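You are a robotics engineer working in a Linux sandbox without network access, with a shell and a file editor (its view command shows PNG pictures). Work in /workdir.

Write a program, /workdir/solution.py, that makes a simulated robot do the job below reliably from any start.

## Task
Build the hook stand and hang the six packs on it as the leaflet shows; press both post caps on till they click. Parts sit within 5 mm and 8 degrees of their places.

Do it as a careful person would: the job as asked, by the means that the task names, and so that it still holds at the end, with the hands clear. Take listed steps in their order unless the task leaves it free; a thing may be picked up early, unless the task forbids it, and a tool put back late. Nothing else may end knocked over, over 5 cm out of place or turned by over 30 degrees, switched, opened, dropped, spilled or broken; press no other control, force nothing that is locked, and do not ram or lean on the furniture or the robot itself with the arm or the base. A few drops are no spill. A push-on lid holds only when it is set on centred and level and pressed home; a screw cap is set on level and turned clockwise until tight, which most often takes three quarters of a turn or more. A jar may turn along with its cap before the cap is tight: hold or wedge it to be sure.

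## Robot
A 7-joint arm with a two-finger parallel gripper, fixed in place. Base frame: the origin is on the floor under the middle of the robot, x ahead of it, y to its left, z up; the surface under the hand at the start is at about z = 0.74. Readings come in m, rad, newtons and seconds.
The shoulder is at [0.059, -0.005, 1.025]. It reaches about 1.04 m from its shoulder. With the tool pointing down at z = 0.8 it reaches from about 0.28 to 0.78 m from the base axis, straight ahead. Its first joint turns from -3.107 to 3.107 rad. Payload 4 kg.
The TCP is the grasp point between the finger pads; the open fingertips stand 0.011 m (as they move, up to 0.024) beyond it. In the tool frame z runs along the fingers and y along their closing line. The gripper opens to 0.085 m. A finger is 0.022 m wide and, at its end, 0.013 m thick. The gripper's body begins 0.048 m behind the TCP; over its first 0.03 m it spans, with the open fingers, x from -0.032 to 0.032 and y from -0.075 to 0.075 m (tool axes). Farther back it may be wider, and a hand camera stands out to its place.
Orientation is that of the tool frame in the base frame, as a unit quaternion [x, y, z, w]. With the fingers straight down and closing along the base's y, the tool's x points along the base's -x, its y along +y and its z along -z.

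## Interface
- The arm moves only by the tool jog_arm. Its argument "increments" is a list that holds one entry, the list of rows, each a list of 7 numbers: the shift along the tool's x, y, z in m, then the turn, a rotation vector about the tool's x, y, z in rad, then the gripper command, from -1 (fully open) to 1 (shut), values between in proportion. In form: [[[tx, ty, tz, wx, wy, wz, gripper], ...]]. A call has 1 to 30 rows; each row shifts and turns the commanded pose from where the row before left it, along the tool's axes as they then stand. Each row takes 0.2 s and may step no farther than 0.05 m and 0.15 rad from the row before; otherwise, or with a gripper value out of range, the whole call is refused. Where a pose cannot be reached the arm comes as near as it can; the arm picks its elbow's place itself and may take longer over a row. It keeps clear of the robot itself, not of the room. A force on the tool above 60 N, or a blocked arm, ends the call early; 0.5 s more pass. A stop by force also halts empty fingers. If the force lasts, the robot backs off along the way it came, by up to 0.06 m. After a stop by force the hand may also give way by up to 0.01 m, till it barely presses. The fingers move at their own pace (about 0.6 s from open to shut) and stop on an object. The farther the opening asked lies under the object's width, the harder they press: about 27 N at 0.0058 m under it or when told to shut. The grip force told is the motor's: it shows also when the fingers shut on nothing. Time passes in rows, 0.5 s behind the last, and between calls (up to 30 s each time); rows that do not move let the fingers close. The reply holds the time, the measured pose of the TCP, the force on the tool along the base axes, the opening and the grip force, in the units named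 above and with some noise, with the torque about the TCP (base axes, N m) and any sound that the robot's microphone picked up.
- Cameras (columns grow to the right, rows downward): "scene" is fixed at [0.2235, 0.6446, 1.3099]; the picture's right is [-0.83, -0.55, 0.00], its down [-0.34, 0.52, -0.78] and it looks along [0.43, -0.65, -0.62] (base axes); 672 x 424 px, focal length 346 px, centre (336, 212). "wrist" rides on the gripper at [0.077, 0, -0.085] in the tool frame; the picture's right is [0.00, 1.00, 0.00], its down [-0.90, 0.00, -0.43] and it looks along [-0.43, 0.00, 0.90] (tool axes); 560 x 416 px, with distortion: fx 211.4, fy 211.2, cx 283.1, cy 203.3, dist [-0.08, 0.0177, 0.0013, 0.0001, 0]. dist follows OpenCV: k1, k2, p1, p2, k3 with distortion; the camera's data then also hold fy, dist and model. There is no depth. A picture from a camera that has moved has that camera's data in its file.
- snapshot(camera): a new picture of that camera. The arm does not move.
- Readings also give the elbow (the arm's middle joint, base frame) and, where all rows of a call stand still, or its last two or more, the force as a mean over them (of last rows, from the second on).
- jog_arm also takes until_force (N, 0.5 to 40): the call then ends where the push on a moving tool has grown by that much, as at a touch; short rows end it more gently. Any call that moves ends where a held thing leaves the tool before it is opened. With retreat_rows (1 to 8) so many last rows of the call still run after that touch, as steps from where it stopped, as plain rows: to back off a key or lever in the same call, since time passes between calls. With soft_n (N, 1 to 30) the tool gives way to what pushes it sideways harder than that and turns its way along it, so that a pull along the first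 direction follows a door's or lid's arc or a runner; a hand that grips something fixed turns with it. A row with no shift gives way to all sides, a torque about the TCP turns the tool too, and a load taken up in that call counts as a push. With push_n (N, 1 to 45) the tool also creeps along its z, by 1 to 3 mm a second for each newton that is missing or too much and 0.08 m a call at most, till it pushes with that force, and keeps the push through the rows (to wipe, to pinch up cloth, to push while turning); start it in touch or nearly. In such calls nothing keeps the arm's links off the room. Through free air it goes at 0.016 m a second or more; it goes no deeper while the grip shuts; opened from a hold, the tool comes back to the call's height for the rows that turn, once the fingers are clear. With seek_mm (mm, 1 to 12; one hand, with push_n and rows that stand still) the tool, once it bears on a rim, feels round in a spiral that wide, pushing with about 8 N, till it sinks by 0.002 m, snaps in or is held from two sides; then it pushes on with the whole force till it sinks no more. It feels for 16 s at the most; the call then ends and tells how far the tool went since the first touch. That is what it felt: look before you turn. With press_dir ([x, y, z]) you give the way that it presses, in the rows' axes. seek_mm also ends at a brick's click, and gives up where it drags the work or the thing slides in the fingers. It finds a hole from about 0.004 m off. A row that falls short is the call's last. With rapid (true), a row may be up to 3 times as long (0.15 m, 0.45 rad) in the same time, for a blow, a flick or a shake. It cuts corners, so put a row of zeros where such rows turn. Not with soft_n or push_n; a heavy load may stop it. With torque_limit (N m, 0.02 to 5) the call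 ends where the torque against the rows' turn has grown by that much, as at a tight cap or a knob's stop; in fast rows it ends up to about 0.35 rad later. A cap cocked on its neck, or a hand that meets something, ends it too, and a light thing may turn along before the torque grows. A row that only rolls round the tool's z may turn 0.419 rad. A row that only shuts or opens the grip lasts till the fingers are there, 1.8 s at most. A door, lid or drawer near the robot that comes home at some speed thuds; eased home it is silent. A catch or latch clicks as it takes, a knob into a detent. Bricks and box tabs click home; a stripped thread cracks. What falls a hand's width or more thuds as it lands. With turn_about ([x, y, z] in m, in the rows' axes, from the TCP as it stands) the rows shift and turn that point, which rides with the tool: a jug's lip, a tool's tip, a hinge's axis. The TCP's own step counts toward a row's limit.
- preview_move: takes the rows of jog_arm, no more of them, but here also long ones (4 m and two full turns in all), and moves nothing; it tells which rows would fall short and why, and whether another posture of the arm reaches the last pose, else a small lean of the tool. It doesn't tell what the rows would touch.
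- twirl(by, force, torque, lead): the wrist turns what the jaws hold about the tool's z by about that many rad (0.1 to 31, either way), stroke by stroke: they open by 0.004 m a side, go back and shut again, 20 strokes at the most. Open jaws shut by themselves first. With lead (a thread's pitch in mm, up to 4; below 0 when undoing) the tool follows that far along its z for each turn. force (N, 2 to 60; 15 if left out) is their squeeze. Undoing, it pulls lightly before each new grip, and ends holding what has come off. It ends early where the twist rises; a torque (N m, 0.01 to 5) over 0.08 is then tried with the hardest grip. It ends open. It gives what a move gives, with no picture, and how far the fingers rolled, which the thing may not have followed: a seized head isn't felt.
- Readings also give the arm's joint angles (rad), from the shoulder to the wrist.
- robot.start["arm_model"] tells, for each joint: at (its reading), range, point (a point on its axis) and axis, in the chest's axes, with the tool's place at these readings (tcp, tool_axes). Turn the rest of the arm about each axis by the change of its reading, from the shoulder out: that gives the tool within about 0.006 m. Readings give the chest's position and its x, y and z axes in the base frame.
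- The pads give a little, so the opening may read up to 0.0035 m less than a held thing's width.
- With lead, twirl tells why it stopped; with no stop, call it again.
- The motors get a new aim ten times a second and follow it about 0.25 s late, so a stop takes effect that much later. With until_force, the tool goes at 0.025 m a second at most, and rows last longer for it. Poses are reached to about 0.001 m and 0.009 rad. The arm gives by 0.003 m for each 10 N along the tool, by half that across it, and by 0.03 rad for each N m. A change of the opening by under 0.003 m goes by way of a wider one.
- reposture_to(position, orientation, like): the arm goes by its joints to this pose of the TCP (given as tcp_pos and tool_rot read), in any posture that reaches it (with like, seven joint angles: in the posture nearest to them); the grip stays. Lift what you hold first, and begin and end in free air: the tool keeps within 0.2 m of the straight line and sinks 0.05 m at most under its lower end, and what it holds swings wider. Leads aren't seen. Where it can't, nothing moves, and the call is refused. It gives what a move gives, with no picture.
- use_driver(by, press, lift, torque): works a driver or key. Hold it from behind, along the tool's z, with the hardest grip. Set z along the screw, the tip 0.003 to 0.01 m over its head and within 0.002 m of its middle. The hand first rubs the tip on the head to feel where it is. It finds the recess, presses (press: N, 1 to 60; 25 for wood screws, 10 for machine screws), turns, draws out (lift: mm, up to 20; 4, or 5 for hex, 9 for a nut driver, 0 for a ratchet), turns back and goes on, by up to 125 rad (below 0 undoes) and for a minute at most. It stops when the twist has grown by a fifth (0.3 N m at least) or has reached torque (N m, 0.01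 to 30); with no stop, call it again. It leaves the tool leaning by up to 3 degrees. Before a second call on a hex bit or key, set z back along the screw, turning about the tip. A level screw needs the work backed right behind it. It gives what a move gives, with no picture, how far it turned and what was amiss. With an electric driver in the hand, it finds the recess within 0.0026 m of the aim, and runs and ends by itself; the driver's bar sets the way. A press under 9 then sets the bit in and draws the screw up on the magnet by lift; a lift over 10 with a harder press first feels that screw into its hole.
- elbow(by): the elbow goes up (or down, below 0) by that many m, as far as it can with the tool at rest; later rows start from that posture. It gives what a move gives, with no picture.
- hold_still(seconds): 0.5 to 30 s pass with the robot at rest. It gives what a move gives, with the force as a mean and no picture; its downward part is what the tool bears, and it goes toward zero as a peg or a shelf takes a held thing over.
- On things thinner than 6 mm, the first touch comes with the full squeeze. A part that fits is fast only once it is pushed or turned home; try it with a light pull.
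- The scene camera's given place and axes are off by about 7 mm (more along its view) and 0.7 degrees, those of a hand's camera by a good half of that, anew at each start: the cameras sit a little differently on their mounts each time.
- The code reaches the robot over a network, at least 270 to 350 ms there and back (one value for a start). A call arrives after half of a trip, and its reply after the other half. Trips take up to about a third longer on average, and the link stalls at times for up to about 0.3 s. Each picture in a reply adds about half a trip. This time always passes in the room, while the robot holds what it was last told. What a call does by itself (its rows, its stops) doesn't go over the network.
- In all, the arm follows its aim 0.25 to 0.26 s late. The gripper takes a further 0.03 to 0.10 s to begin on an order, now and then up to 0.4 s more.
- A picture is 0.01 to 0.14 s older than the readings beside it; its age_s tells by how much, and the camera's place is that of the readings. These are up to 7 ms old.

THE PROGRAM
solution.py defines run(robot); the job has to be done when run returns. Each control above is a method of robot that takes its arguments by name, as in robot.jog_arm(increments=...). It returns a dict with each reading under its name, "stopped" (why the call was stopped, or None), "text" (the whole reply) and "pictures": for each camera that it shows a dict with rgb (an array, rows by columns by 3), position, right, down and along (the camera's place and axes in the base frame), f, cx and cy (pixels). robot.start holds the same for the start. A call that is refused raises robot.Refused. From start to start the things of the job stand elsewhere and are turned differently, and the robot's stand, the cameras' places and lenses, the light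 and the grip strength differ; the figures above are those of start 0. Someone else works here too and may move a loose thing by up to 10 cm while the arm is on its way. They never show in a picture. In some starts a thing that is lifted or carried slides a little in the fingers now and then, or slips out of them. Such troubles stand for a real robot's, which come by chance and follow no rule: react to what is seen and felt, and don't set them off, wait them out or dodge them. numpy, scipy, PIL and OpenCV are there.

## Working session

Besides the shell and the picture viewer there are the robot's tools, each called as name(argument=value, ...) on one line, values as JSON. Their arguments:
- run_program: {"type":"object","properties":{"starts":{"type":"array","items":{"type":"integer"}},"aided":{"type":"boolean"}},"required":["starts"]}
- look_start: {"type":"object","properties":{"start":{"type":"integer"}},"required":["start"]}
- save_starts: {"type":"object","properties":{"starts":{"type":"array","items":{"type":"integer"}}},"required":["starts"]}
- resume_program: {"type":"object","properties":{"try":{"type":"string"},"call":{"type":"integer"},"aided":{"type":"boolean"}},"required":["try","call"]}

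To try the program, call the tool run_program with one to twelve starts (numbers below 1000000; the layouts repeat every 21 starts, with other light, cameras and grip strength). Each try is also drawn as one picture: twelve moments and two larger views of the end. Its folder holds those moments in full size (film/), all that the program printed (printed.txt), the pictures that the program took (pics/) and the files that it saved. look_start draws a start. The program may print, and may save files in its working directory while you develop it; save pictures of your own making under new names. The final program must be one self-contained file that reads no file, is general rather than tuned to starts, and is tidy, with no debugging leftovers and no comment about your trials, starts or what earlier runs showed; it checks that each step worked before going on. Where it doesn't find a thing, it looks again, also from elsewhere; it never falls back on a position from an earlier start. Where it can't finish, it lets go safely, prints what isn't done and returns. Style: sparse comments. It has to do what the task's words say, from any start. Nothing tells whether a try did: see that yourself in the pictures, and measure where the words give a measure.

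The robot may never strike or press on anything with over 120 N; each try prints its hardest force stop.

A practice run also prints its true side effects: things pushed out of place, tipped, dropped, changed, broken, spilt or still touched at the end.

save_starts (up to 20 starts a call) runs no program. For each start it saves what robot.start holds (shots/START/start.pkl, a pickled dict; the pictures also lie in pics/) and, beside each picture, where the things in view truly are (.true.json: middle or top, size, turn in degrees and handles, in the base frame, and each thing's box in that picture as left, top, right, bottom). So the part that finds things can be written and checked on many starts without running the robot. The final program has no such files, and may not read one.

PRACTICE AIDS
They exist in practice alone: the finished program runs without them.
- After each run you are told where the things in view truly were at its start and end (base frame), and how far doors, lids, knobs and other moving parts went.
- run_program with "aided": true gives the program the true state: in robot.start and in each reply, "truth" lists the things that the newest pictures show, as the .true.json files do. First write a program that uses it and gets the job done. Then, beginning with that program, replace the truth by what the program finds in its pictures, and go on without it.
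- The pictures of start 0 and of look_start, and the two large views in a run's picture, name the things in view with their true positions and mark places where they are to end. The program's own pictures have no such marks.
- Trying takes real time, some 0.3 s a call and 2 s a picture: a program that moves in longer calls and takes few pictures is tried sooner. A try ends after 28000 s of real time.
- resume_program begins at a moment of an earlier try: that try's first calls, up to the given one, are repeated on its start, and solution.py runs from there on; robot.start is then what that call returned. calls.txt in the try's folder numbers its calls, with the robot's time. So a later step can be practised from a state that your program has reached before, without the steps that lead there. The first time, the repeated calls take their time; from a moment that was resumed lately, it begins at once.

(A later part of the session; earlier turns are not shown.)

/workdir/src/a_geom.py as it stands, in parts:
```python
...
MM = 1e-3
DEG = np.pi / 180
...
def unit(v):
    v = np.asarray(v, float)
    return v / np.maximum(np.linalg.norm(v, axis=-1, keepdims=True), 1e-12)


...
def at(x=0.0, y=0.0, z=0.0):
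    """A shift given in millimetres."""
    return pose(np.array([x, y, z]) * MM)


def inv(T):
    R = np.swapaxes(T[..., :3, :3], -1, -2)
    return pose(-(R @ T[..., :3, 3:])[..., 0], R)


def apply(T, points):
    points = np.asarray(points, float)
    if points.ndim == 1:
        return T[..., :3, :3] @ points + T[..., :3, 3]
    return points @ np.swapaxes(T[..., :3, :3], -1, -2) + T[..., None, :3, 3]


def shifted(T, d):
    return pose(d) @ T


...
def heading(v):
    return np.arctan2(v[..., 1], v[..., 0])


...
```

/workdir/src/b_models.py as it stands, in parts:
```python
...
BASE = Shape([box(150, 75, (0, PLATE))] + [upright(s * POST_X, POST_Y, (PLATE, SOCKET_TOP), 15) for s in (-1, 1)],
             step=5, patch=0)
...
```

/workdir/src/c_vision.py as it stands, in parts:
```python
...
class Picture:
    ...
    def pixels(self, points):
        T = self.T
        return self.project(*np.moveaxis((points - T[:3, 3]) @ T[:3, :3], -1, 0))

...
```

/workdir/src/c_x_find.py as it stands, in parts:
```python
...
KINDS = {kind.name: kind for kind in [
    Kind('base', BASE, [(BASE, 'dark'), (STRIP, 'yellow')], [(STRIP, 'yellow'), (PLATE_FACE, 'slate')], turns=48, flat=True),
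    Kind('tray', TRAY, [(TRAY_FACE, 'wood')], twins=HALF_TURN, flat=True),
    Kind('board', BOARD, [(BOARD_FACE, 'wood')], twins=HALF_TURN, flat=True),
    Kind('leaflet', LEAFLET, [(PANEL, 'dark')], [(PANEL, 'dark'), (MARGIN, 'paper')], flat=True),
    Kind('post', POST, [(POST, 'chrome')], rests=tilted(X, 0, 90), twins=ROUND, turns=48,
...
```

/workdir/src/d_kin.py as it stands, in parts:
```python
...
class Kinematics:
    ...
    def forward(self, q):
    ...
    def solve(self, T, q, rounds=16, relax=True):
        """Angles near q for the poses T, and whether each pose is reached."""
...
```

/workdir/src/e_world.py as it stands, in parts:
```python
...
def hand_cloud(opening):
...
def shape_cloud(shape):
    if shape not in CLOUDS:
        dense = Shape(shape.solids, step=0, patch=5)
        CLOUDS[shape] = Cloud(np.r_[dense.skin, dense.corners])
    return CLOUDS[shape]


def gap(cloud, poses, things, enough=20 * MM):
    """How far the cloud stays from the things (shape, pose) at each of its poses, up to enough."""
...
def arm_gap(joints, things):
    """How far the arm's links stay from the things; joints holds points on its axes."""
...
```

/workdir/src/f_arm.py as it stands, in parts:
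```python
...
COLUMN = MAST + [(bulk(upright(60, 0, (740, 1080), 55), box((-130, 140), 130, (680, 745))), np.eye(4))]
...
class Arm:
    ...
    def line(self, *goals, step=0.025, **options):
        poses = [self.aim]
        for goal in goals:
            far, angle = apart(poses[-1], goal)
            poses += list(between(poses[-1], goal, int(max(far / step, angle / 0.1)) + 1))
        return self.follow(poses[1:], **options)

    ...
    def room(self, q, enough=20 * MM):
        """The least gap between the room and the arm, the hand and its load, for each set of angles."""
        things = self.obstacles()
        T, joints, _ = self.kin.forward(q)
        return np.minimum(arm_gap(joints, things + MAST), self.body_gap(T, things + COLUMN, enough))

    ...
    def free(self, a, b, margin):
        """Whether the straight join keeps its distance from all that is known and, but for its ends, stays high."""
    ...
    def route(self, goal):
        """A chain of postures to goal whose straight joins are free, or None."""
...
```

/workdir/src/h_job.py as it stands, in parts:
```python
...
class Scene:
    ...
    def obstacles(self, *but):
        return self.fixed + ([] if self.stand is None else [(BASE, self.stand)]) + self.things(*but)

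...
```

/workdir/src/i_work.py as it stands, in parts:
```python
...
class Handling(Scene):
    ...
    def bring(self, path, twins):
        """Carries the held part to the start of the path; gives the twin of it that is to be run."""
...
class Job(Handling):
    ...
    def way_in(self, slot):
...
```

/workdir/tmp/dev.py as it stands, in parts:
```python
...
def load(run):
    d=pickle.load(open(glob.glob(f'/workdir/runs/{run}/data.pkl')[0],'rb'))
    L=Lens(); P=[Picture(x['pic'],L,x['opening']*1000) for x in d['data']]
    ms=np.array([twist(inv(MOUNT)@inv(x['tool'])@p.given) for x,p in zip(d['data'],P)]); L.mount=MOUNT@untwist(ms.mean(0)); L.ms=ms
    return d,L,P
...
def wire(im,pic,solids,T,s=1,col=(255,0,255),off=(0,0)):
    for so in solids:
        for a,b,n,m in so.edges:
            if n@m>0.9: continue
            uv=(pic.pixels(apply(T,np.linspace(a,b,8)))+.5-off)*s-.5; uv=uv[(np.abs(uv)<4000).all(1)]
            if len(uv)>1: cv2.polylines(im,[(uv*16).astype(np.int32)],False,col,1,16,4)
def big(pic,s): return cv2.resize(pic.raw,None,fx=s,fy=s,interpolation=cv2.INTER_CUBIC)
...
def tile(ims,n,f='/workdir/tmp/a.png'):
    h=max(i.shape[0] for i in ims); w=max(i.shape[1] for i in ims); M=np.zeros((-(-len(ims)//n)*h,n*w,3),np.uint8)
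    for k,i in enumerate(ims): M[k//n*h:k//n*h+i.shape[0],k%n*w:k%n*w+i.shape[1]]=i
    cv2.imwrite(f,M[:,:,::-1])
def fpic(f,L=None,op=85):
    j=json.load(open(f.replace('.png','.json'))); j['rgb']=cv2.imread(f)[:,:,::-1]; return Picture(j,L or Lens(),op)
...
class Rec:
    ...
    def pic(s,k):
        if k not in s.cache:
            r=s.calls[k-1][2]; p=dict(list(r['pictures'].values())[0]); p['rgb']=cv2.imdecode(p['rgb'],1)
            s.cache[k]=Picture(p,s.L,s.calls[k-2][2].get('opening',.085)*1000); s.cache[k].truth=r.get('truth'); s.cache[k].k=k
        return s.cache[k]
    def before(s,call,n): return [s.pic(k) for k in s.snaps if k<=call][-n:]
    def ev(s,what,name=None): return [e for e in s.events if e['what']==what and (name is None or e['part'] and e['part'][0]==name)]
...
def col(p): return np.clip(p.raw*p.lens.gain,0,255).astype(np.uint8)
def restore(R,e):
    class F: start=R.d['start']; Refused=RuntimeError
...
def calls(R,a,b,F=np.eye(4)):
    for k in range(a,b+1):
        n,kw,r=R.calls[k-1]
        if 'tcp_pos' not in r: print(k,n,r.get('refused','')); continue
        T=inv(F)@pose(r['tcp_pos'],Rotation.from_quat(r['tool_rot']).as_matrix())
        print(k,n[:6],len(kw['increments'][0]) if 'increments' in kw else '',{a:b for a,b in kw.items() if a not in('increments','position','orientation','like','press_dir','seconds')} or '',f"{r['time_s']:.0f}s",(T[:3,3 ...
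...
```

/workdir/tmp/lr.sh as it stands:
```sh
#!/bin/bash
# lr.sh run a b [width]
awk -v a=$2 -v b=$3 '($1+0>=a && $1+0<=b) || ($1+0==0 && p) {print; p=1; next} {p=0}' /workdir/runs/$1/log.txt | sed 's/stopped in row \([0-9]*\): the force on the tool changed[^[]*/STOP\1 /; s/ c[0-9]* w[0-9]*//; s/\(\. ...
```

```bash
cd /workdir; tmp/lr.sh 012_start119 800 897 130; echo; tmp/lr.sh 012_start108 640 696 130;  echo; tmp/lr.sh 012_start112 395 460 130; tmp/lr.sh 012_start112 590 607 130
```

```text
802 1889s in hand 0.42 [-0.0 0.0 0.5 -0.2 -3.5 0.1] 0.46 [-5.7 -0.0 1.8 -0.4 157.5 -0.0]  <err 0.7,0.3,0.1 t0/0>
802 1889s stand 0.80 1.79 [0.1 1.7 -0.0 -0.0 0.0 0.7] 
818 1930s stand anew 0.72 0.86 [-0.2 0.0 0.0 -0.0 0.0 1.0] 
823 1948s in hand 0.14 [-0.6 -0.0 -0.4 -0.0 -1.5 0.1] 0.45 [-5.5 0.0 6.9 -0.4 18.0 -0.0]  <err 0.9,2.9,3.7 t0/7>
827 1956s thread None [-0.2 0.7 0.4] [-0.2 -0.3 -1.0] 
839 1979s placed orange 0.48 9.64 3.07 [-0.0 -6.8 -2.1 52.8 -6.6 -5.6]  <err 0.4,-1.9,0.5 t3/1>
847 2003s placed orange 0.60 11.91 0.98 [1.4 -11.3 -2.5 7.1 -13.2 8.1]  <err -0.0,0.6,0.2 t1/1>
847 2003s --- the front orange pack 
847 2003s plan orange 1.78 17 False 77 0.44 
852 2015s pick orange 17 0.58 [1.2 12.4] [-0.0 -0.0 0.0 0.3 -1.4 -1.7]  <err 0.1,0.6,0.2 t1/1>
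857 2025s grip None 50 49.20 41.30 [-0.3 -0.3 0.5] [-0.4 -0.0 -1.3 -4.2 1.0 7.1] 
861 2031s in hand 0.31 [-0.1 -0.0 0.0 1.3 -3.2 -1.0] 0.35 [-4.7 0.0 -0.2 0.1 92.0 -0.9]  <err 0.8,0.6,0.6 t0/1>
861 2031s stand 0.86 2.78 [0.4 1.5 1.0 -0.0 0.0 1.2] 
877 2072s stand anew 0.55 0.16 [-8.5 -5.7 12.2 -0.0 -0.0 13.2] 
877 2072s TROUBLE the part cannot be put there as it is held None 
882 2084s in hand 0.30 [-0.8 0.0 -0.3 0.1 -10.9 -0.3] 0.54 [-0.8 -0.0 5.1 0.1 -43.1 -0.4]  <err 0.9,1.4,4.4 t1/4>
884 2089s set down STOP8 [-0.6 0.8 -0.8 5.3 0.4 2.3] 
887 2093s --- the front orange pack 
896 2114s inspect orange 0.64 0.63  <err 0.3,1.4,0.3 t1/0>
896 2114s TROUBLE the hand cannot get to its place None 
897 2118s --- the front orange pack 

644 1445s pick orange 17 0.59 [0.7 3.6] [0.6 0.1 -0.1 3.1 3.1 3.7]  <err -0.8,0.6,-0.1 t0/0>
649 1454s grip None 50 49.10 40.50 [1.1 0.4 0.7] [-0.3 -0.1 -0.4 -2.1 -5.7 -5.2] 
655 1471s in hand 0.40 [-0.3 0.0 -0.4 -0.9 -2.4 0.6] 0.46 [-7.5 -0.0 2.5 -0.2 146.0 0.1]  <err -0.7,0.8,0.2 t0/0>
655 1471s stand 0.83 1.45 [-0.1 1.3 -0.0 -0.0 0.0 0.3] 
659 1478s thread None [0.3 -0.1 -0.2] [0.4 -0.4 0.3] 
672 1505s placed orange 0.88 3.25 1.62 [-0.8 0.6 -3.2 14.6 22.9 -8.0]  <err -0.9,-0.2,-0.2 t2/1>
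672 1505s --- the front green pack 
682 1536s inspect green 0.60 0.60  <err -1.2,-0.1,1.0 t80/80>
682 1536s plan green 11.77 208 True 60 1.00 
687 1556s pick green 208 0.50 [1.0 10.5] [0.3 0.6 0.0 23.4 2.5 3.6]  <err -0.7,0.1,0.5 t81/80>
691 1563s grip None 50 49.20 40.20 [0.1 0.6 -0.8] [-0.1 0.0 -0.0 1.4 -1.0 1.1] 
692 1566s TROUBLE no free way for the arm None 
693 1569s TROUBLE in set_aside no free way for the arm 
694 1572s TROUBLE in set_aside no free way for the arm 
695 1575s TROUBLE in set_aside no free way for the arm 
695 1575s --- the front green pack 
Traceback (most recent call last):
  File "solution.py", line 2098, in run
    try: _run(_Rec(robot))
         ~~~~^^^^^^^^^^^^^
  File "solution.py", line 2049, in run
    job.build()
    ~~~~~~~~~^^
  File "solution.py", line 2027, in build
    self.fill(slot)
    ~~~~~~~~~^^^^^^
  File "solution.py", line 1993, in fill
    self.fetch(slot)
    ~~~~~~~~~~^^^^^^
  File "solution.py", line 1885, in fetch
    part = min(choice, key=effort) if len(choice) > 1 else choice[0]
                                                           ~~~~~~^^^
IndexError: list index out of range
695 1575s end 

397 916s thread STOP7 [-0.5 -61.5 2.2] [-0.2 0.0 -1.0] 
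399 920s TROUBLE the part does not go in None 
406 936s in hand 0.68 [-0.0 -0.0 -0.0 -0.0 1.2 0.0] 0.68 [0.1 -0.0 -0.3 -0.0 0.3 0.0]  <err 3.5,-0.1,10.5 t0/12>
408 941s set down STOP3 [0.7 -0.5 10.2 0.5 -1.9 2.5] 
411 945s --- the rear blue pack 
420 965s inspect blue 0.17 0.63  <err -1.0,-0.4,0.1 t0/0>
420 965s plan blue 0.97 4 False 15 0.31 
425 977s pick blue 4 0.65 [0.7 14.5] [0.1 0.1 -0.1 -0.3 -2.9 15.5]  <err -1.1,-0.4,0.1 t0/0>
429 985s grip None 50 50.60 29.90 [0.0 1.4 2.4] [0.1 -0.0 -0.3 2.9 3.7 -2.4] 
435 1001s in hand 0.24 [0.4 -0.0 0.2 0.2 11.5 0.1] 0.66 [0.6 -0.0 1.4 -0.1 -211.8 -0.3]  <err -0.7,-0.4,11.1 t1/0>
435 1001s stand 0.91 0.34 [0.0 -0.3 -0.0 -0.0 -0.0 0.2] 
439 1009s thread STOP7 [-0.1 -61.9 2.9] [0.0 -0.3 0.2] 
445 1020s in hand 0.70 [0.0 -0.0 -0.0 0.1 1.5 -0.1] 0.71 [0.2 -0.0 -0.3 0.1 0.6 -0.2]  <err -5.2,3.4,9.2 t0/12>
445 1020s stand 0.87 0.14 [0.1 -0.0 -0.0 -0.0 -0.0 -0.0] 
450 1030s thread None [-0.5 0.3 -0.3] [-0.5 0.1 -0.6] 
590 1383s placed green 0.86 2.58 0.85 [-0.7 0.6 -2.5 11.3 8.4 4.5]  <err -0.8,0.3,-1.1 t1/1>
590 1383s --- the front blue pack 
598 1405s candidate blue 0.63 [0.4 -0.2 0.7] 
606 1430s inspect blue 0.61 0.60  <err -1.1,-0.1,-0.7 t1/0>
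606 1430s plan blue inf 0 False 17 0.25 
606 1430s TROUBLE there is no room for the hand None 
607 1441s --- the front blue pack 
```

```bash
cd /workdir; export OMP_NUM_THREADS=1 OPENBLAS_NUM_THREADS=1; cat > tmp/t30.py <<'E'
exec(open('tmp/dev.py').read())
ims=[]
for a in sys.argv[1:]:
    run,call=a.split(':'); R=Rec(run); call=int(call)
    p=R.before(call,1)[0]; ims.append(col(p)); e=[e for e in R.events if e['call']<=call][-1]
    print(run,p.k,[(n,(apply(inv(e['stand'])@T,KINDS[n].body.centre)*1000).round().astype(int).tolist()) for n,T,s,h,l in e['parts'] if s is None and T is not None])
tile(ims,2)
E
python tmp/t30.py 012_start112:602 012_start112:606 012_start108:679 012_start108:687
```

```text
012_start112 601 [('sign', [295, -39, 62]), ('green', [-82, -143, 49]), ('orange', [87, -217, 48])]
012_start112 606 [('sign', [295, -39, 62]), ('blue', [-81, 24, 56]), ('green', [-82, -143, 49]), ('orange', [87, -217, 48])]
012_start108 677 [('sign', [271, -83, 60]), ('green', [-143, -7, 19])]
012_start108 687 [('sign', [271, -83, 60]), ('green', [-143, -7, 19])]
```

View /workdir/tmp/a.png

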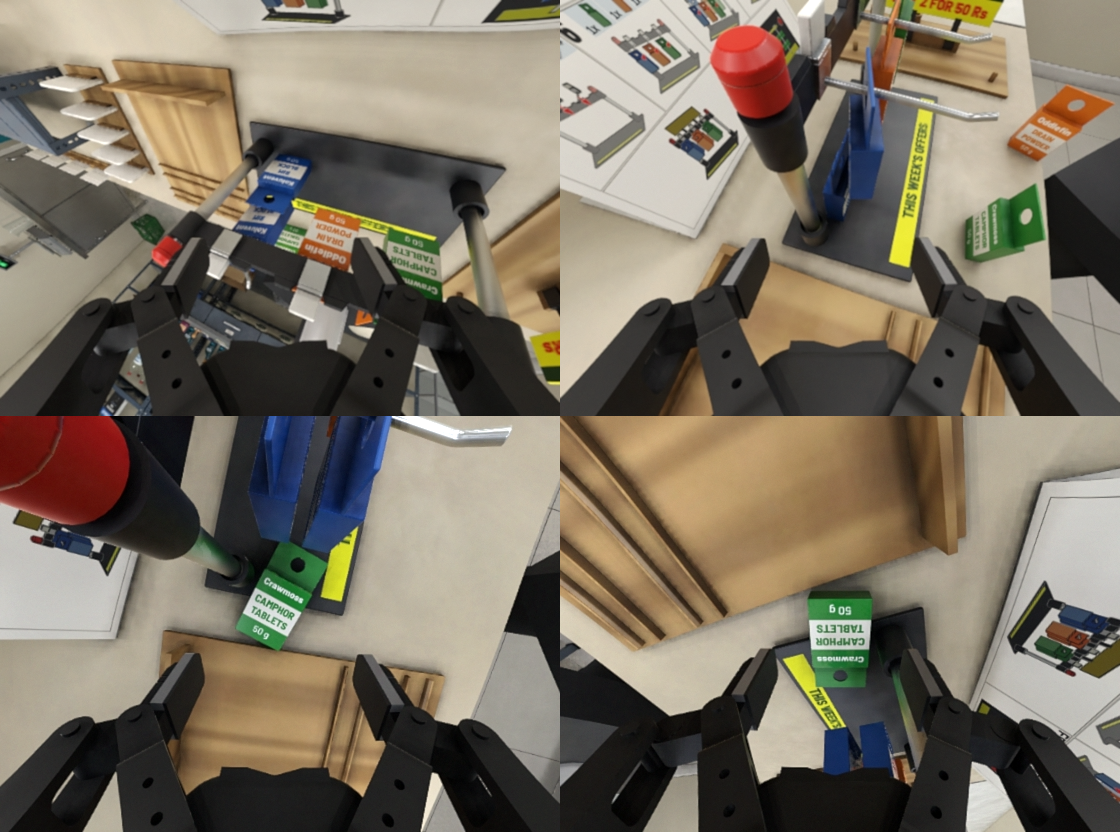

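```bash
cd /workdir; tmp/lr.sh 012_start109 515 545 120; echo; tmp/lr.sh 012_start109 661 700 120; echo; tmp/lr.sh 012_start122 835 860 120; echo; grep -n "seek\|press" runs/012_*/log.txt | cut -c10-150 | sed 's/ c[0-9]* w[0-9]*//' | cut -c1-110
```

```text
517 1191s inspect green 0.41 0.41  <err 0.9,0.4,0.1 t0/0>
517 1191s plan green 2.69 15 False 10 1.36 
522 1210s pick green 15 0.48 [0.3 9.4] [0.0 0.5 -0.3 9.7 -0.6 0.2]  <err 0.9,0.4,-0.2 t1/0>
526 1217s grip None 50 49.40 23.20 [0.7 0.1 0.9] [0.4 -0.2 -0.5 -3.4 -3.5 0.2] 
527 1220s TROUBLE no free way for the arm None 
532 1232s in hand 0.39 [0.0 -0.0 -0.2 0.6 6.6 -0.4] 0.29 [-5.8 0.0 2.5 -1.7 64.2 0.8]  <err -0.3,-1.6,-0.0 t1/0>
534 1237s set down STOP7 [-0.5 0.7 0.3 -1.3 2.1 -4.5] 
537 1242s --- the rear green pack 

661 1538s !! reposture_to thud the held thing left the tool; the commanded pose is now the measured one 
661 1538s TROUBLE the part left the fingers the held thing left the tool; the commanded pose is now the measured one 
662 1539s --- the front blue pack 
669 1556s candidate blue 0.66 [0.5 0.5 0.7] 
677 1577s inspect blue 0.65 0.65  <err 0.6,-0.3,-0.2 t91/90>
677 1577s plan blue 5.64 151 False 81 0.14 
682 1591s pick blue 151 0.71 [0.1 9.7] [-0.0 0.1 0.1 3.1 0.1 -0.4]  <err 0.6,-0.3,-0.2 t91/90>
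686 1599s grip None 50 50.20 24.20 [-0.3 -0.9 -0.5] [-0.0 0.0 -0.5 1.7 -1.4 0.2] 
687 1602s TROUBLE no free way for the arm None 
692 1611s in hand 0.65 [-0.2 0.0 0.3 -0.7 1.6 0.4] 0.67 [-0.2 0.1 0.4 -1.5 2.8 -0.2]  <err 0.7,-0.7,-0.4 t90/89>
694 1616s set down STOP8 [-0.3 -0.5 0.5 1.0 0.6 -1.2] 
697 1620s --- the front blue pack 

836 1929s inspect green 0.60 0.60  <err 1.0,0.4,0.6 t1/0>
836 1929s plan green 1.64 17 False 33 0.53 
841 1942s pick green 17 0.61 [0.9 6.7] [-0.1 0.7 -0.2 9.4 -2.4 -0.8]  <err 0.7,0.2,0.3 t1/0>
845 1950s grip None 50 49.30 21.50 [0.7 0.6 -0.1] [-0.3 0.2 -0.1 1.2 0.9 3.3] 
846 1952s TROUBLE no free way for the arm None 
851 1959s in hand 0.40 [-0.2 -0.0 0.2 -0.5 -10.4 0.4] 0.42 [-8.1 0.0 4.2 -0.3 145.0 0.4]  <err 1.2,-0.2,-0.3 t1/0>
853 1965s set down STOP8 [-0.2 -0.3 0.3 0.4 2.2 -1.1] 
856 1969s --- the rear green pack 

start106/log.txt:82:262 626s seek None 5.41 [7.0 3.4 7.1] False ol's z of: [5.411, -2.443] | the tool went sin
start106/log.txt:86:270 655s seek None 5.02 [1.4 -2.8 9.3] False [5.411, -2.443] | the tool went since the fir
start110/log.txt:189:730 1743s seek stopped in row 3: it sank and bears again, or is held from two sides; the 
start110/log.txt:200:765 1824s seek stopped in row 3: it sank and bears again, or is held from two sides; the 
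start110/log.txt:211:802 1904s seek stopped in row 3: it sank and bears again, or is held from two sides; the 
start110/log.txt:222:839 1984s seek stopped in row 3: it sank and bears again, or is held from two sides; the 
start110/log.txt:233:876 2064s seek stopped in row 3: it sank and bears again, or is held from two sides; the 
start110/log.txt:244:911 2141s seek stopped in row 3: it sank and bears again, or is held from two sides; the 
start112/log.txt:226:821 1991s seek stopped in row 3: it sank and bears again, or is held from two sides; the 
start112/log.txt:231:831 2018s seek stopped in row 3: it sank and bears again, or is held from two sides; the 
start112/log.txt:236:841 2039s seek stopped in row 3: it sank and bears again, or is held from two sides; the 
start112/log.txt:247:878 2129s seek stopped in row 3: it sank and bears again, or is held from two sides; the 
start112/log.txt:258:912 2210s seek stopped in row 3: it sank and bears again, or is held from two sides; the 
start112/log.txt:269:946 2291s seek stopped in row 3: it sank and bears again, or is held from two sides; the 
start112/log.txt:280:984 2378s seek stopped in row 3: it sank and bears again, or is held from two sides; the 
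start112/log.txt:291:1021 2462s seek stopped in row 3: it sank and bears again, or is held from two sides; the
```

```bash
cd /workdir; export OMP_NUM_THREADS=1 OPENBLAS_NUM_THREADS=1; tmp/lr.sh 012_start106 240 292 130; cat > tmp/t31.py <<'E'
exec(open('tmp/dev.py').read())
for run,call in (('012_start109',527),('012_start109',687),('012_start122',846),('012_start108',692)):
    R=Rec(run); e=[e for e in R.events if e['call']==call][0]; j=restore(R,e); arm=j.arm
    slot=next(s for s in j.slots if not s.part)
    goals=[]
    arm.travel=lambda g: goals.append(g)
    try:
        j.bring(j.way_in(slot),slot.kind.twins)
    except Trouble as t: print(t); continue
    g=goals[0]; F=inv(j.stand)
    print(run,call,slot.step,'\n from',arm.q,(apply(F,arm.T[:3,3])*1000).round(),'room',arm.room(arm.q[None])*1000,'\n to',g.round(2),(apply(F,arm.kin.forward(g[None])[0][0][:3,3])*1000).round(),'room',arm.room(g[None])*1000, arm.route(g) is not None)
    for q in (arm.q,g):
        T=arm.kin.forward(q[None])[0][0]; lifts=np.array([shifted(T,Z*u) for u in (.02,.05,.12)]+[T@at(z=-50)]); near,reached=arm.kin.solve(lifts,np.tile(q,(4,1)),10,relax=False)
        print('   ',reached,(arm.room(near)*1000).round(1),[arm.free(q,n,4*MM) for n in near],np.abs(near-q).max(1))
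E
python tmp/t31.py
```

```text
243 569s inspect hook 0.57 0.59  <err 2.3,-1.0,1.4 t86/90>
243 569s plan hook 3.39 84 False 59 0.50 
248 578s pick hook 84 0.77 [0.6 7.9] [0.4 0.1 0.8 6.2 -76.4 1.1]  <err 1.8,-0.8,0.3 t91/90>
252 585s grip None 12.80 12.40 26.90 [-0.1 -0.8 0.0] [0.2 0.3 0.1 4.7 -3.5 -3.6] 
257 600s in hand 0.43 [0.2 0.0 0.2 -1.1 3.0 1.4] 0.63 [5.1 -0.0 -0.1 0.2 8.2 1.8]  <err 0.3,-4.8,2.0 t0/0>
257 600s stand 0.96 1.23 [-0.5 -1.0 0.0 -0.0 0.0 0.6] 
261 608s in True [4.2 0.1 -3.7 1.9 3.1 -5.5] 5.61 [-1.3 0.1 1.3] False 
262 626s seek None 5.41 [7.0 3.4 7.1] False ol's z of: [5.411, -2.4] | the tool went since the first touch: [-0.006, -0.005, -0.00
267 632s in hand 0.60 [-0.2 -0.0 -0.1 0.9 -5.5 -1.1] 0.65 [-2.7 -0.1 3.4 -0.3 -6.7 -1.4]  <err 1.0,-1.6,6.7 t1/1>
267 632s stand 0.97 0.66 [-0.1 -0.6 0.0 -0.0 0.0 -0.1] 
269 637s in True [4.9 -0.2 -2.8 0.5 1.3 -1.3] 5.52 [0.7 -0.8 1.1] False 
270 655s seek None 5.02 [1.4 -2.8 9.3] False [5.411, -2.4] | the tool went since the first touch: [-0.0048, 0.0017, -0.0002] | che
275 661s in hand 0.59 [0.1 -0.0 0.1 -0.3 -1.7 0.3] 0.79 [-3.3 0.1 5.0 -1.7 -12.2 0.0]  <err 0.3,-2.1,4.2 t0/0>
275 661s stand 0.97 1.17 [-0.2 -1.0 0.0 -0.0 0.0 -0.8] 
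277 666s in False [-1.2 0.3 0.6 -3.6 0.6 -2.3] -1.37 [-0.6 0.4 8.0] False 
289 688s placed hook 0.63 1.33 0.43 [0.7 -0.6 -0.4 3.4 2.2 6.2]  <err 0.1,-1.2,-1.6 t3/2>
289 688s --- a hook 
012_start109 527 the rear green pack 
 from [ 0.36   0.468  0.082  2.1   -0.752  0.735 -0.958] [-108. -164.  116.] room [20.] 
 to [ 1.33  0.63  1.68  2.43 -1.3   0.74 -1.9 ] [  80. -104.  158.] room [20.] False
    [ True  True  True  True] [20. 20. 20. 20.] [True, True, True, True] [0.057 0.136 0.329 0.147]
    [ True  True  True  True] [ 18.2   9.9 -14.7  -2.6] [True, True, True, True] [0.118 0.281 0.495 0.287]
012_start109 687 the front blue pack 
 from [ 0.822  1.192 -0.017  0.534  0.033  1.412  2.192] [-388.   10.   81.] room [20.] 
 to [1.58 1.42 0.25 2.47 1.77 1.41 2.38] [ -79. -115.  119.] room [3.521] False
    [ True  True False  True] [20. 20. 20. 20.] [True, True, True, True] [0.048 0.131 0.439 0.13 ]
    [False False False False] [ 17.3  14.6  20.  -16.4] [True, True, True, False] [0.134 0.326 0.592 0.192]
012_start122 846 the rear green pack 
 from [ 0.524  0.777 -0.005  1.501 -0.382  1.265 -0.613] [  5. 126. 112.] room [20.] 
 to [ 1.57  0.7  -0.04  1.49  0.38  1.36  0.6 ] [  78. -102.  152.] room [-1.696] False
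    [ True  True  True  True] [20. 20. 20. 20.] [True, True, True, True] [0.043 0.11  0.277 0.142]
    [ True  True  True  True] [-1.8 -3.  -3.5 -6.7] [False, False, False, False] [0.046 0.117 0.291 0.145]
the part cannot be put there as it is held
```

```bash
cd /workdir; export OMP_NUM_THREADS=1 OPENBLAS_NUM_THREADS=1; cat > tmp/t31.py <<'E'
exec(open('tmp/dev.py').read())
nm={id(v):k for k,v in globals().items() if isinstance(v,Shape)}
for run,call in (('012_start109',527),('012_start109',687),('012_start122',846)):
    R=Rec(run); e=[e for e in R.events if e['call']==call][0]; j=restore(R,e); arm=j.arm
    slot=next(s for s in j.slots if not s.part)
    goals=[]
    arm.travel=lambda g: goals.append(g)
    j.bring(j.way_in(slot),slot.kind.twins)
    g=goals[0]; T,J,_=arm.kin.forward(g[None]); print(run,'stand',j.stand[:3,3],heading(j.stand[:3,0])/DEG,'tool',T[0,:3,3],'z',T[0,:3,2],'x',T[0,:3,0])
    for th in arm.obstacles()+COLUMN:
        r=(arm_gap(J,[th])[0] if th not in COLUMN[1:] else 1,gap(hand_cloud(arm.opening),T,[th],.04)[0],gap(shape_cloud(arm.load[0]),T@arm.load[1],[th],.04)[0])
        if min(r)<.03: print('   ',nm.get(id(th[0]),'col'),(apply(inv(j.stand),th[1][:3,3])*1000).round(),(np.array(r)*1000).round(1))
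E
sed -i 's/if th not in COLUMN\[1:\] else 1/if th[0] is not COLUMN[1][0] else 1/' tmp/t31.py; python tmp/t31.py
```

```text
012_start109 stand [0.531 0.125 0.741] -89.99945728025327 tool [0.427 0.045 0.898] z [ 0.426 -0.001 -0.905] x [-0.905  0.002 -0.426]
    HOOK [ 80.  40. 158.] [ inf 28.5 24.7]
012_start109 stand [0.531 0.125 0.74 ] -89.93309694515628 tool [0.416 0.204 0.859] z [ 1.     0.007 -0.001] x [0.001 0.    1.   ]
    HOOK [-80.  40. 159.] [ inf 40.  24.7]
    col [ 125. -530. -740.] [ 3.5 40.  40. ]
012_start122 stand [0.287 0.403 0.74 ] -134.32218367918256 tool [0.16  0.418 0.893] z [ 0.355 -0.351 -0.866] x [-0.616  0.609 -0.499]
    HOOK [ 79.  40. 159.] [ inf 29.4 24.6]
    col [ 489.   77. -740.] [-1.7 40.  40. ]
```

```bash
cd /workdir; ls runs/012_start122 runs/012_start122/film | head -30; export OMP_NUM_THREADS=1; cat > tmp/t32.py <<'E'
exec(open('tmp/dev.py').read())
ims=[]
for f in ('shots/17/pics/000_scene.png','shots/0/pics/000_scene.png'):
    p=fpic(f); im=big(p,1.2); 
    for s,T in COLUMN: wire(im,p,s.solids,T,1.2)
    for z in (0.8,1.0,1.2):
        a=np.linspace(0,6.3,30); uv=p.pixels(np.c_[-.055+.078*np.cos(a),.165+.078*np.sin(a),0*a+z])*1.2; cv2.polylines(im,[uv.astype(np.int32)],True,(0,255,0),1)
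    ims.append(im)
tile(ims,2)
E
python tmp/t32.py
```

```text
runs/012_start122:
calls.txt
film
film.png
log.txt
pics
printed.txt
rec.pkl
solution.py

runs/012_start122/film:
00_0s.png
01_59s.png
02_148s.png
03_265s.png
04_417s.png
05_641s.png
06_942s.png
07_1169s.png
08_1439s.png
09_1867s.png
10_2295s.png
11_2779s.png
```

View /workdir/tmp/a.png

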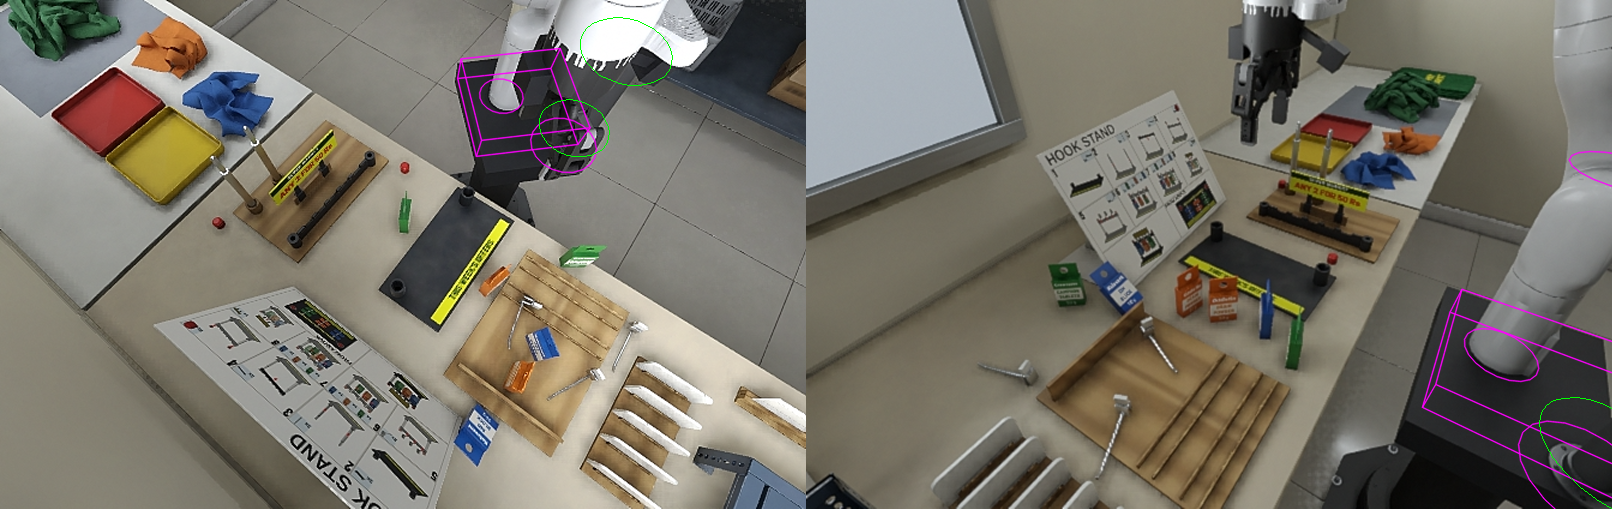

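View /workdir/runs/012_start122/film/08_1439s.png

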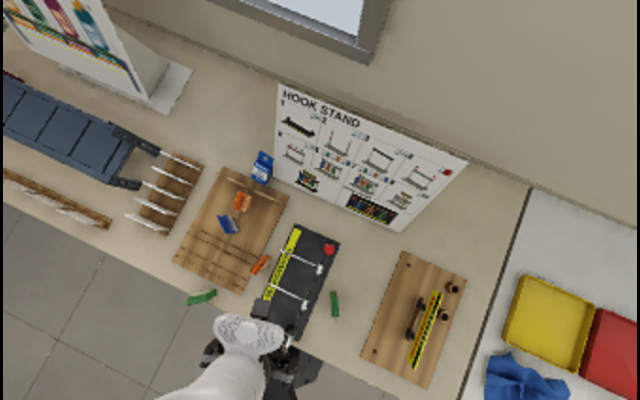

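```bash
cd /workdir; export OMP_NUM_THREADS=1; cat > tmp/t33.py <<'E'
exec(open('tmp/dev.py').read())
# refusals, and wrist pictures that show the mast
ims=[]
for run in sorted(glob.glob('runs/012_*/rec.pkl')):
    run=run.split('/')[1]; R=Rec(run)
    ref=[(k+1,c[2]['refused'][:90]) for k,c in enumerate(R.calls) if 'refused' in c[2]]
    if ref: print(run,len(ref),ref[0])
    best=[]
    for k in R.snaps:
        d=R.calls[k-1][2]['pictures']['wrist']; v=unit(np.array([-.055,.165,.95])-d['position'])@d['along']; best.append((v,k))
    v,k=max(best)
    if v>.8:
        p=R.pic(k); im=col(p); a=np.linspace(0,6.3,30)
        for z in (0.76,0.9,1.05): cv2.polylines(im,[p.pixels(np.c_[-.055+.078*np.cos(a),.165+.078*np.sin(a),0*a+z]).astype(np.int32)],True,(0,255,0),1)
        ims.append((v,im))
tile([i for _,i in sorted(ims,key=lambda x:-x[0])[:4]],2)
E
python tmp/t33.py
```

```text
012_start109 1 (578, 'it found no way there; nothing moved')
012_start112 1 (654, 'it found no way there; nothing moved')
012_start122 3 (425, 'it found no way there; nothing moved')
```

View /workdir/tmp/a.png

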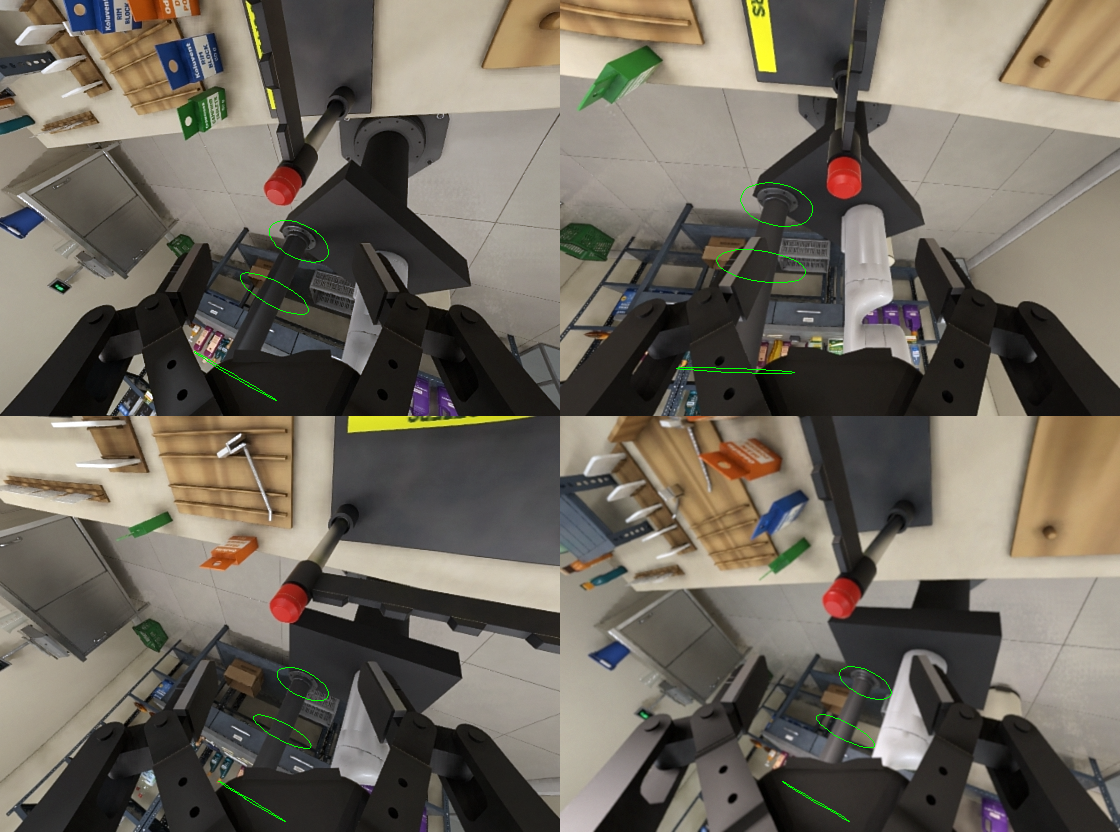

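```bash
cd /workdir; export OMP_NUM_THREADS=1; cat > tmp/t34.py <<'E'
exec(open('tmp/dev.py').read())
ok=[]
for run in sorted(glob.glob('runs/0*/rec.pkl')):
    run=run.split('/')[1]
    try: R=Rec(run)
    except Exception: continue
    K=Kinematics(R.d['start']); q0=np.array(R.d['start']['joint angles'])
    for k,(n,kw,r) in enumerate(R.calls):
        if n=='reposture_to':
            g=np.array(kw['like']); qs=q0+np.linspace(0,1,12)[:,None]*(g-q0); T,J,_=K.forward(qs)
            s=np.linspace(0,1,15)[:,None]; P=np.concatenate([J[:,None,a]*(1-s)+J[:,None,b]*s for a,b in ((2,3),(3,5),(5,6))]+[J[:,None,6]*(1-s)+T[:,None,:3,3]*s],1)
            d=np.linalg.norm(P[...,:2]-[-.055,.165],axis=-1).min(1)*1000
            if 'refused' in r: print(run,k+1,'REF',d.min().round(),d[-1].round(),q0.round(1),g.round(1))
            else: ok.append((d.min(),np.abs(np.array(r['joint angles'])-g).max(),run,k+1))
        if 'joint angles' in r: q0=np.array(r['joint angles'])
ok.sort(); print([(round(a),round(b,2)) for a,b,_,_ in ok[:25]]); print(len(ok),[(round(a),round(b,2),c[4:],d) for a,b,c,d in sorted(ok,key=lambda o:-o[1])[:8]])
E
python tmp/t34.py | cut -c1-420
```

```text
009_start1 14 REF 79.0 79.0 [-0.3 -0.   0.2  1.6 -0.   1.2  0.1] [-0.7 -0.4  0.   2.2 -0.1  1.   0.2]
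009_start1 15 REF 142.0 142.0 [-0.3 -0.   0.2  1.6 -0.   1.2  0.1] [-0.5 -0.2  0.1  1.9 -0.   1.1  0.2]
009_start1 17 REF 142.0 142.0 [-0.3 -0.1  0.2  1.8 -0.   1.1  0.1] [-0.5 -0.2  0.1  1.9 -0.   1.1  0.2]
009_start21 14 REF 98.0 98.0 [-0.3 -0.   0.2  1.6 -0.   1.2  0.1] [-0.8 -0.3  0.   2.1 -0.1  0.9  0.2]
009_start21 16 REF 98.0 98.0 [-0.5 -0.1  0.2  1.9 -0.   1.   0.1] [-0.8 -0.3  0.   2.1 -0.1  0.9  0.2]
009_start21 17 REF 126.0 126.0 [-0.5 -0.1  0.2  1.9 -0.   1.   0.1] [-0.6 -0.2  0.1  2.  -0.1  1.   0.2]
010_start10 287 REF 223.0 223.0 [ 0.5  1.1 -0.   0.6  0.1  1.1  2.5] [ 0.   0.1  0.   1.6  0.   1.2 -1.1]
010_start21 14 REF 98.0 98.0 [-0.3 -0.   0.2  1.6 -0.   1.2  0.1] [-0.8 -0.3  0.   2.1 -0.1  0.9  0.2]
010_start21 16 REF 98.0 98.0 [-0.5 -0.1  0.2  1.9 -0.   1.   0.1] [-0.8 -0.3  0.   2.1 -0.1  0.9  0.2]
010_start21 17 REF 127.0 127.0 [-0.5 -0.1  0.2  1.9 -0.   1.   0.1] [-0.6 -0.2  0.1  2.  -0.1  1.   0.2]
011_start105 14 REF 97.0 97.0 [-0.4 -0.   0.2  1.6 -0.   1.2  0.1] [-0.8 -0.3  0.   2.1 -0.1  0.9  0.2]
011_start105 16 REF 97.0 97.0 [-0.5 -0.1  0.1  1.9 -0.   1.   0.2] [-0.8 -0.3  0.   2.1 -0.1  0.9  0.2]
011_start105 17 REF 126.0 126.0 [-0.5 -0.1  0.1  1.9 -0.   1.   0.2] [-0.7 -0.2  0.1  2.  -0.1  1.   0.2]
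011_start106 15 REF 85.0 85.0 [-0.2  0.   0.1  1.6 -0.   1.2  0.1] [-0.6 -0.3  0.   2.2 -0.1  1.   0.2]
011_start106 17 REF 85.0 85.0 [-0.4 -0.2  0.1  1.9 -0.   1.1  0.1] [-0.6 -0.3  0.   2.2 -0.1  1.   0.2]
011_start106 18 REF 119.0 119.0 [-0.4 -0.2  0.1  1.9 -0.   1.1  0.1] [-0.5 -0.3  0.1  2.  -0.1  1.   0.2]
011_start109 14 REF 81.0 81.0 [-0.3  0.1  0.1  1.6 -0.   1.2  0.1] [-0.6 -0.4  0.   2.2 -0.1  1.   0.2]
011_start109 16 REF 81.0 81.0 [-0.4 -0.2  0.1  1.9 -0.   1.1  0.1] [-0.6 -0.4  0.   2.2 -0.1  1.   0.2]
011_start109 17 REF 117.0 117.0 [-0.4 -0.2  0.1  1.9 -0.   1.1  0.1] [-0.5 -0.3  0.   2.  -0.1  1.   0.2]
011_start111 23 REF 68.0 68.0 [ 1.2  0.  -0.2  2.2  0.4  0.9 -1.7] [ 1.9  0.2  0.   2.   0.4  0.9 -1.5]
011_start111 25 REF 68.0 68.0 [ 1.5  0.1 -0.2  2.1  0.4  0.9 -1.6] [ 1.9  0.2  0.   2.   0.4  0.9 -1.5]
011_start111 27 REF 68.0 68.0 [ 1.6  0.2 -0.1  2.   0.4  0.9 -1.6] [ 1.9  0.2  0.   2.   0.4  0.9 -1.5]
011_start120 17 REF 129.0 260.0 [-0.4 -0.3  0.   2.1 -0.   0.9  0.1] [-0.2  0.3  0.   1.5 -0.   1.   0. ]
012_start109 578 REF 254.0 254.0 [-0.2  1.1 -0.1  0.5 -0.4  1.9  0.1] [-1.6  0.3 -2.   2.   0.6  0.9  2.4]
012_start112 654 REF 184.0 229.0 [-1.2 -0.  -0.6  2.2  0.3  1.2  0.9] [-2.1  0.3 -1.8  2.3  0.8  0.7  2.3]
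012_start122 425 REF 251.0 321.0 [ 0.3  0.4 -0.3  1.8 -1.4  0.8 -2.6] [-0.2  0.7 -0.8  2.1 -2.8  0.4 -2.7]
012_start122 504 REF 211.0 277.0 [ 0.6  0.1  0.1  1.5 -0.   1.2 -2.6] [-0.   0.5 -0.6  2.1 -1.8  0.1 -0.7]
012_start122 506 REF 237.0 277.0 [ 0.3  0.3 -0.3  1.8 -0.9  0.7 -1.6] [-0.   0.5 -0.6  2.1 -1.8  0.1 -0.7]
[(92, np.float64(0.07)), (95, np.float64(0.04)), (109, np.float64(0.0)), (110, np.float64(0.03)), (111, np.float64(0.0)), (111, np.float64(0.06)), (111, np.float64(0.01)), (111, np.float64(0.03)), (115, np.float64(0.04)), (116, np.float64(0.01)), (116, np.float64(0.03)), (116, np.float64(0.0)), (116, np.float64(0.0)), (116, np.float64(0.01)), (116, np.float64(0.01)), (116, np.float64(0.0)), (118, np.float64(0.01)), (
4539 [(209, np.float64(1.67), 'start123', 393), (226, np.float64(0.71), 'start112', 679), (181, np.float64(0.57), 'start112', 14), (201, np.float64(0.51), 'start108', 143), (216, np.float64(0.44), 'start122', 360), (176, np.float64(0.38), 'start115', 516), (176, np.float64(0.36), 'start115', 396), (204, np.float64(0.33), 'start123', 692)]
```

```bash
cd /workdir; export OMP_NUM_THREADS=1; cat > tmp/t35.py <<'E'
exec(open('tmp/dev.py').read())
ims=[]
for run in sorted(glob.glob('runs/'+sys.argv[1]+'_*/rec.pkl')):
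    run=run.split('/')[1]; R=Rec(run); e=R.events[-1]
    if e['tray'] is None or not R.ev('grip'): continue
    K=Kinematics(R.d['start']); q0=np.array(R.d['start']['joint angles']); F=inv(e['tray']); t0=0
    im=np.full((330,500,3),255,np.uint8); px=lambda p:((np.c_[330-p[:,1]*1000,400-p[:,0]*1000])*0.42).astype(np.int32)
    j=restore(R,R.ev('survey')[0])
    for sh,T in j.fixed[1:]+[(BASE,j.stand)]:
        cv2.polylines(im,[cv2.convexHull(px(apply(F@T,sh.corners)))],True,(150,150,150),1)
    cv2.line(im,*px(np.array([[-.213,.4],[-.213,-.9]])).tolist(),(0,0,0),1); cv2.circle(im,px(apply(F,np.zeros((1,3))))[0].tolist(),6,(0,0,0),-1)
    grips={g['call'] for g in R.ev('grip')}; held=False; tot=off=0; op=0
    for k,(n,kw,r) in enumerate(R.calls):
        if 'joint angles' not in r: continue
        q=np.array(r['joint angles'])
        if held and (r['opening']>op+.004 or r['opening']<.001): held=False
        if held:
            P=apply(F,K.forward(q0+np.linspace(0,1,12)[:,None]*(q-q0))[0][:,:3,3]); dt=r['time_s']-t0
            tot+=dt; off+=dt*np.mean(P[:,0]<-.2)
            for a,b,z in zip(px(P),px(P)[1:],P[:,2]): cv2.line(im,a.tolist(),b.tolist(),(int(np.clip(z/.4,0,1)*255),0,int(255-np.clip(z/.4,0,1)*255)),1)
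        if k+1 in grips: held=True; op=r['opening']
        q0=q; t0=r['time_s']
    cv2.putText(im,f'{run[9:]} held {tot:.0f}s off {off:.0f}s',(5,320),0,.5,(0,0,0)); ims.append(im)
tile(ims,3)
E
python tmp/t35.py 012
```

```text
(no output)
```

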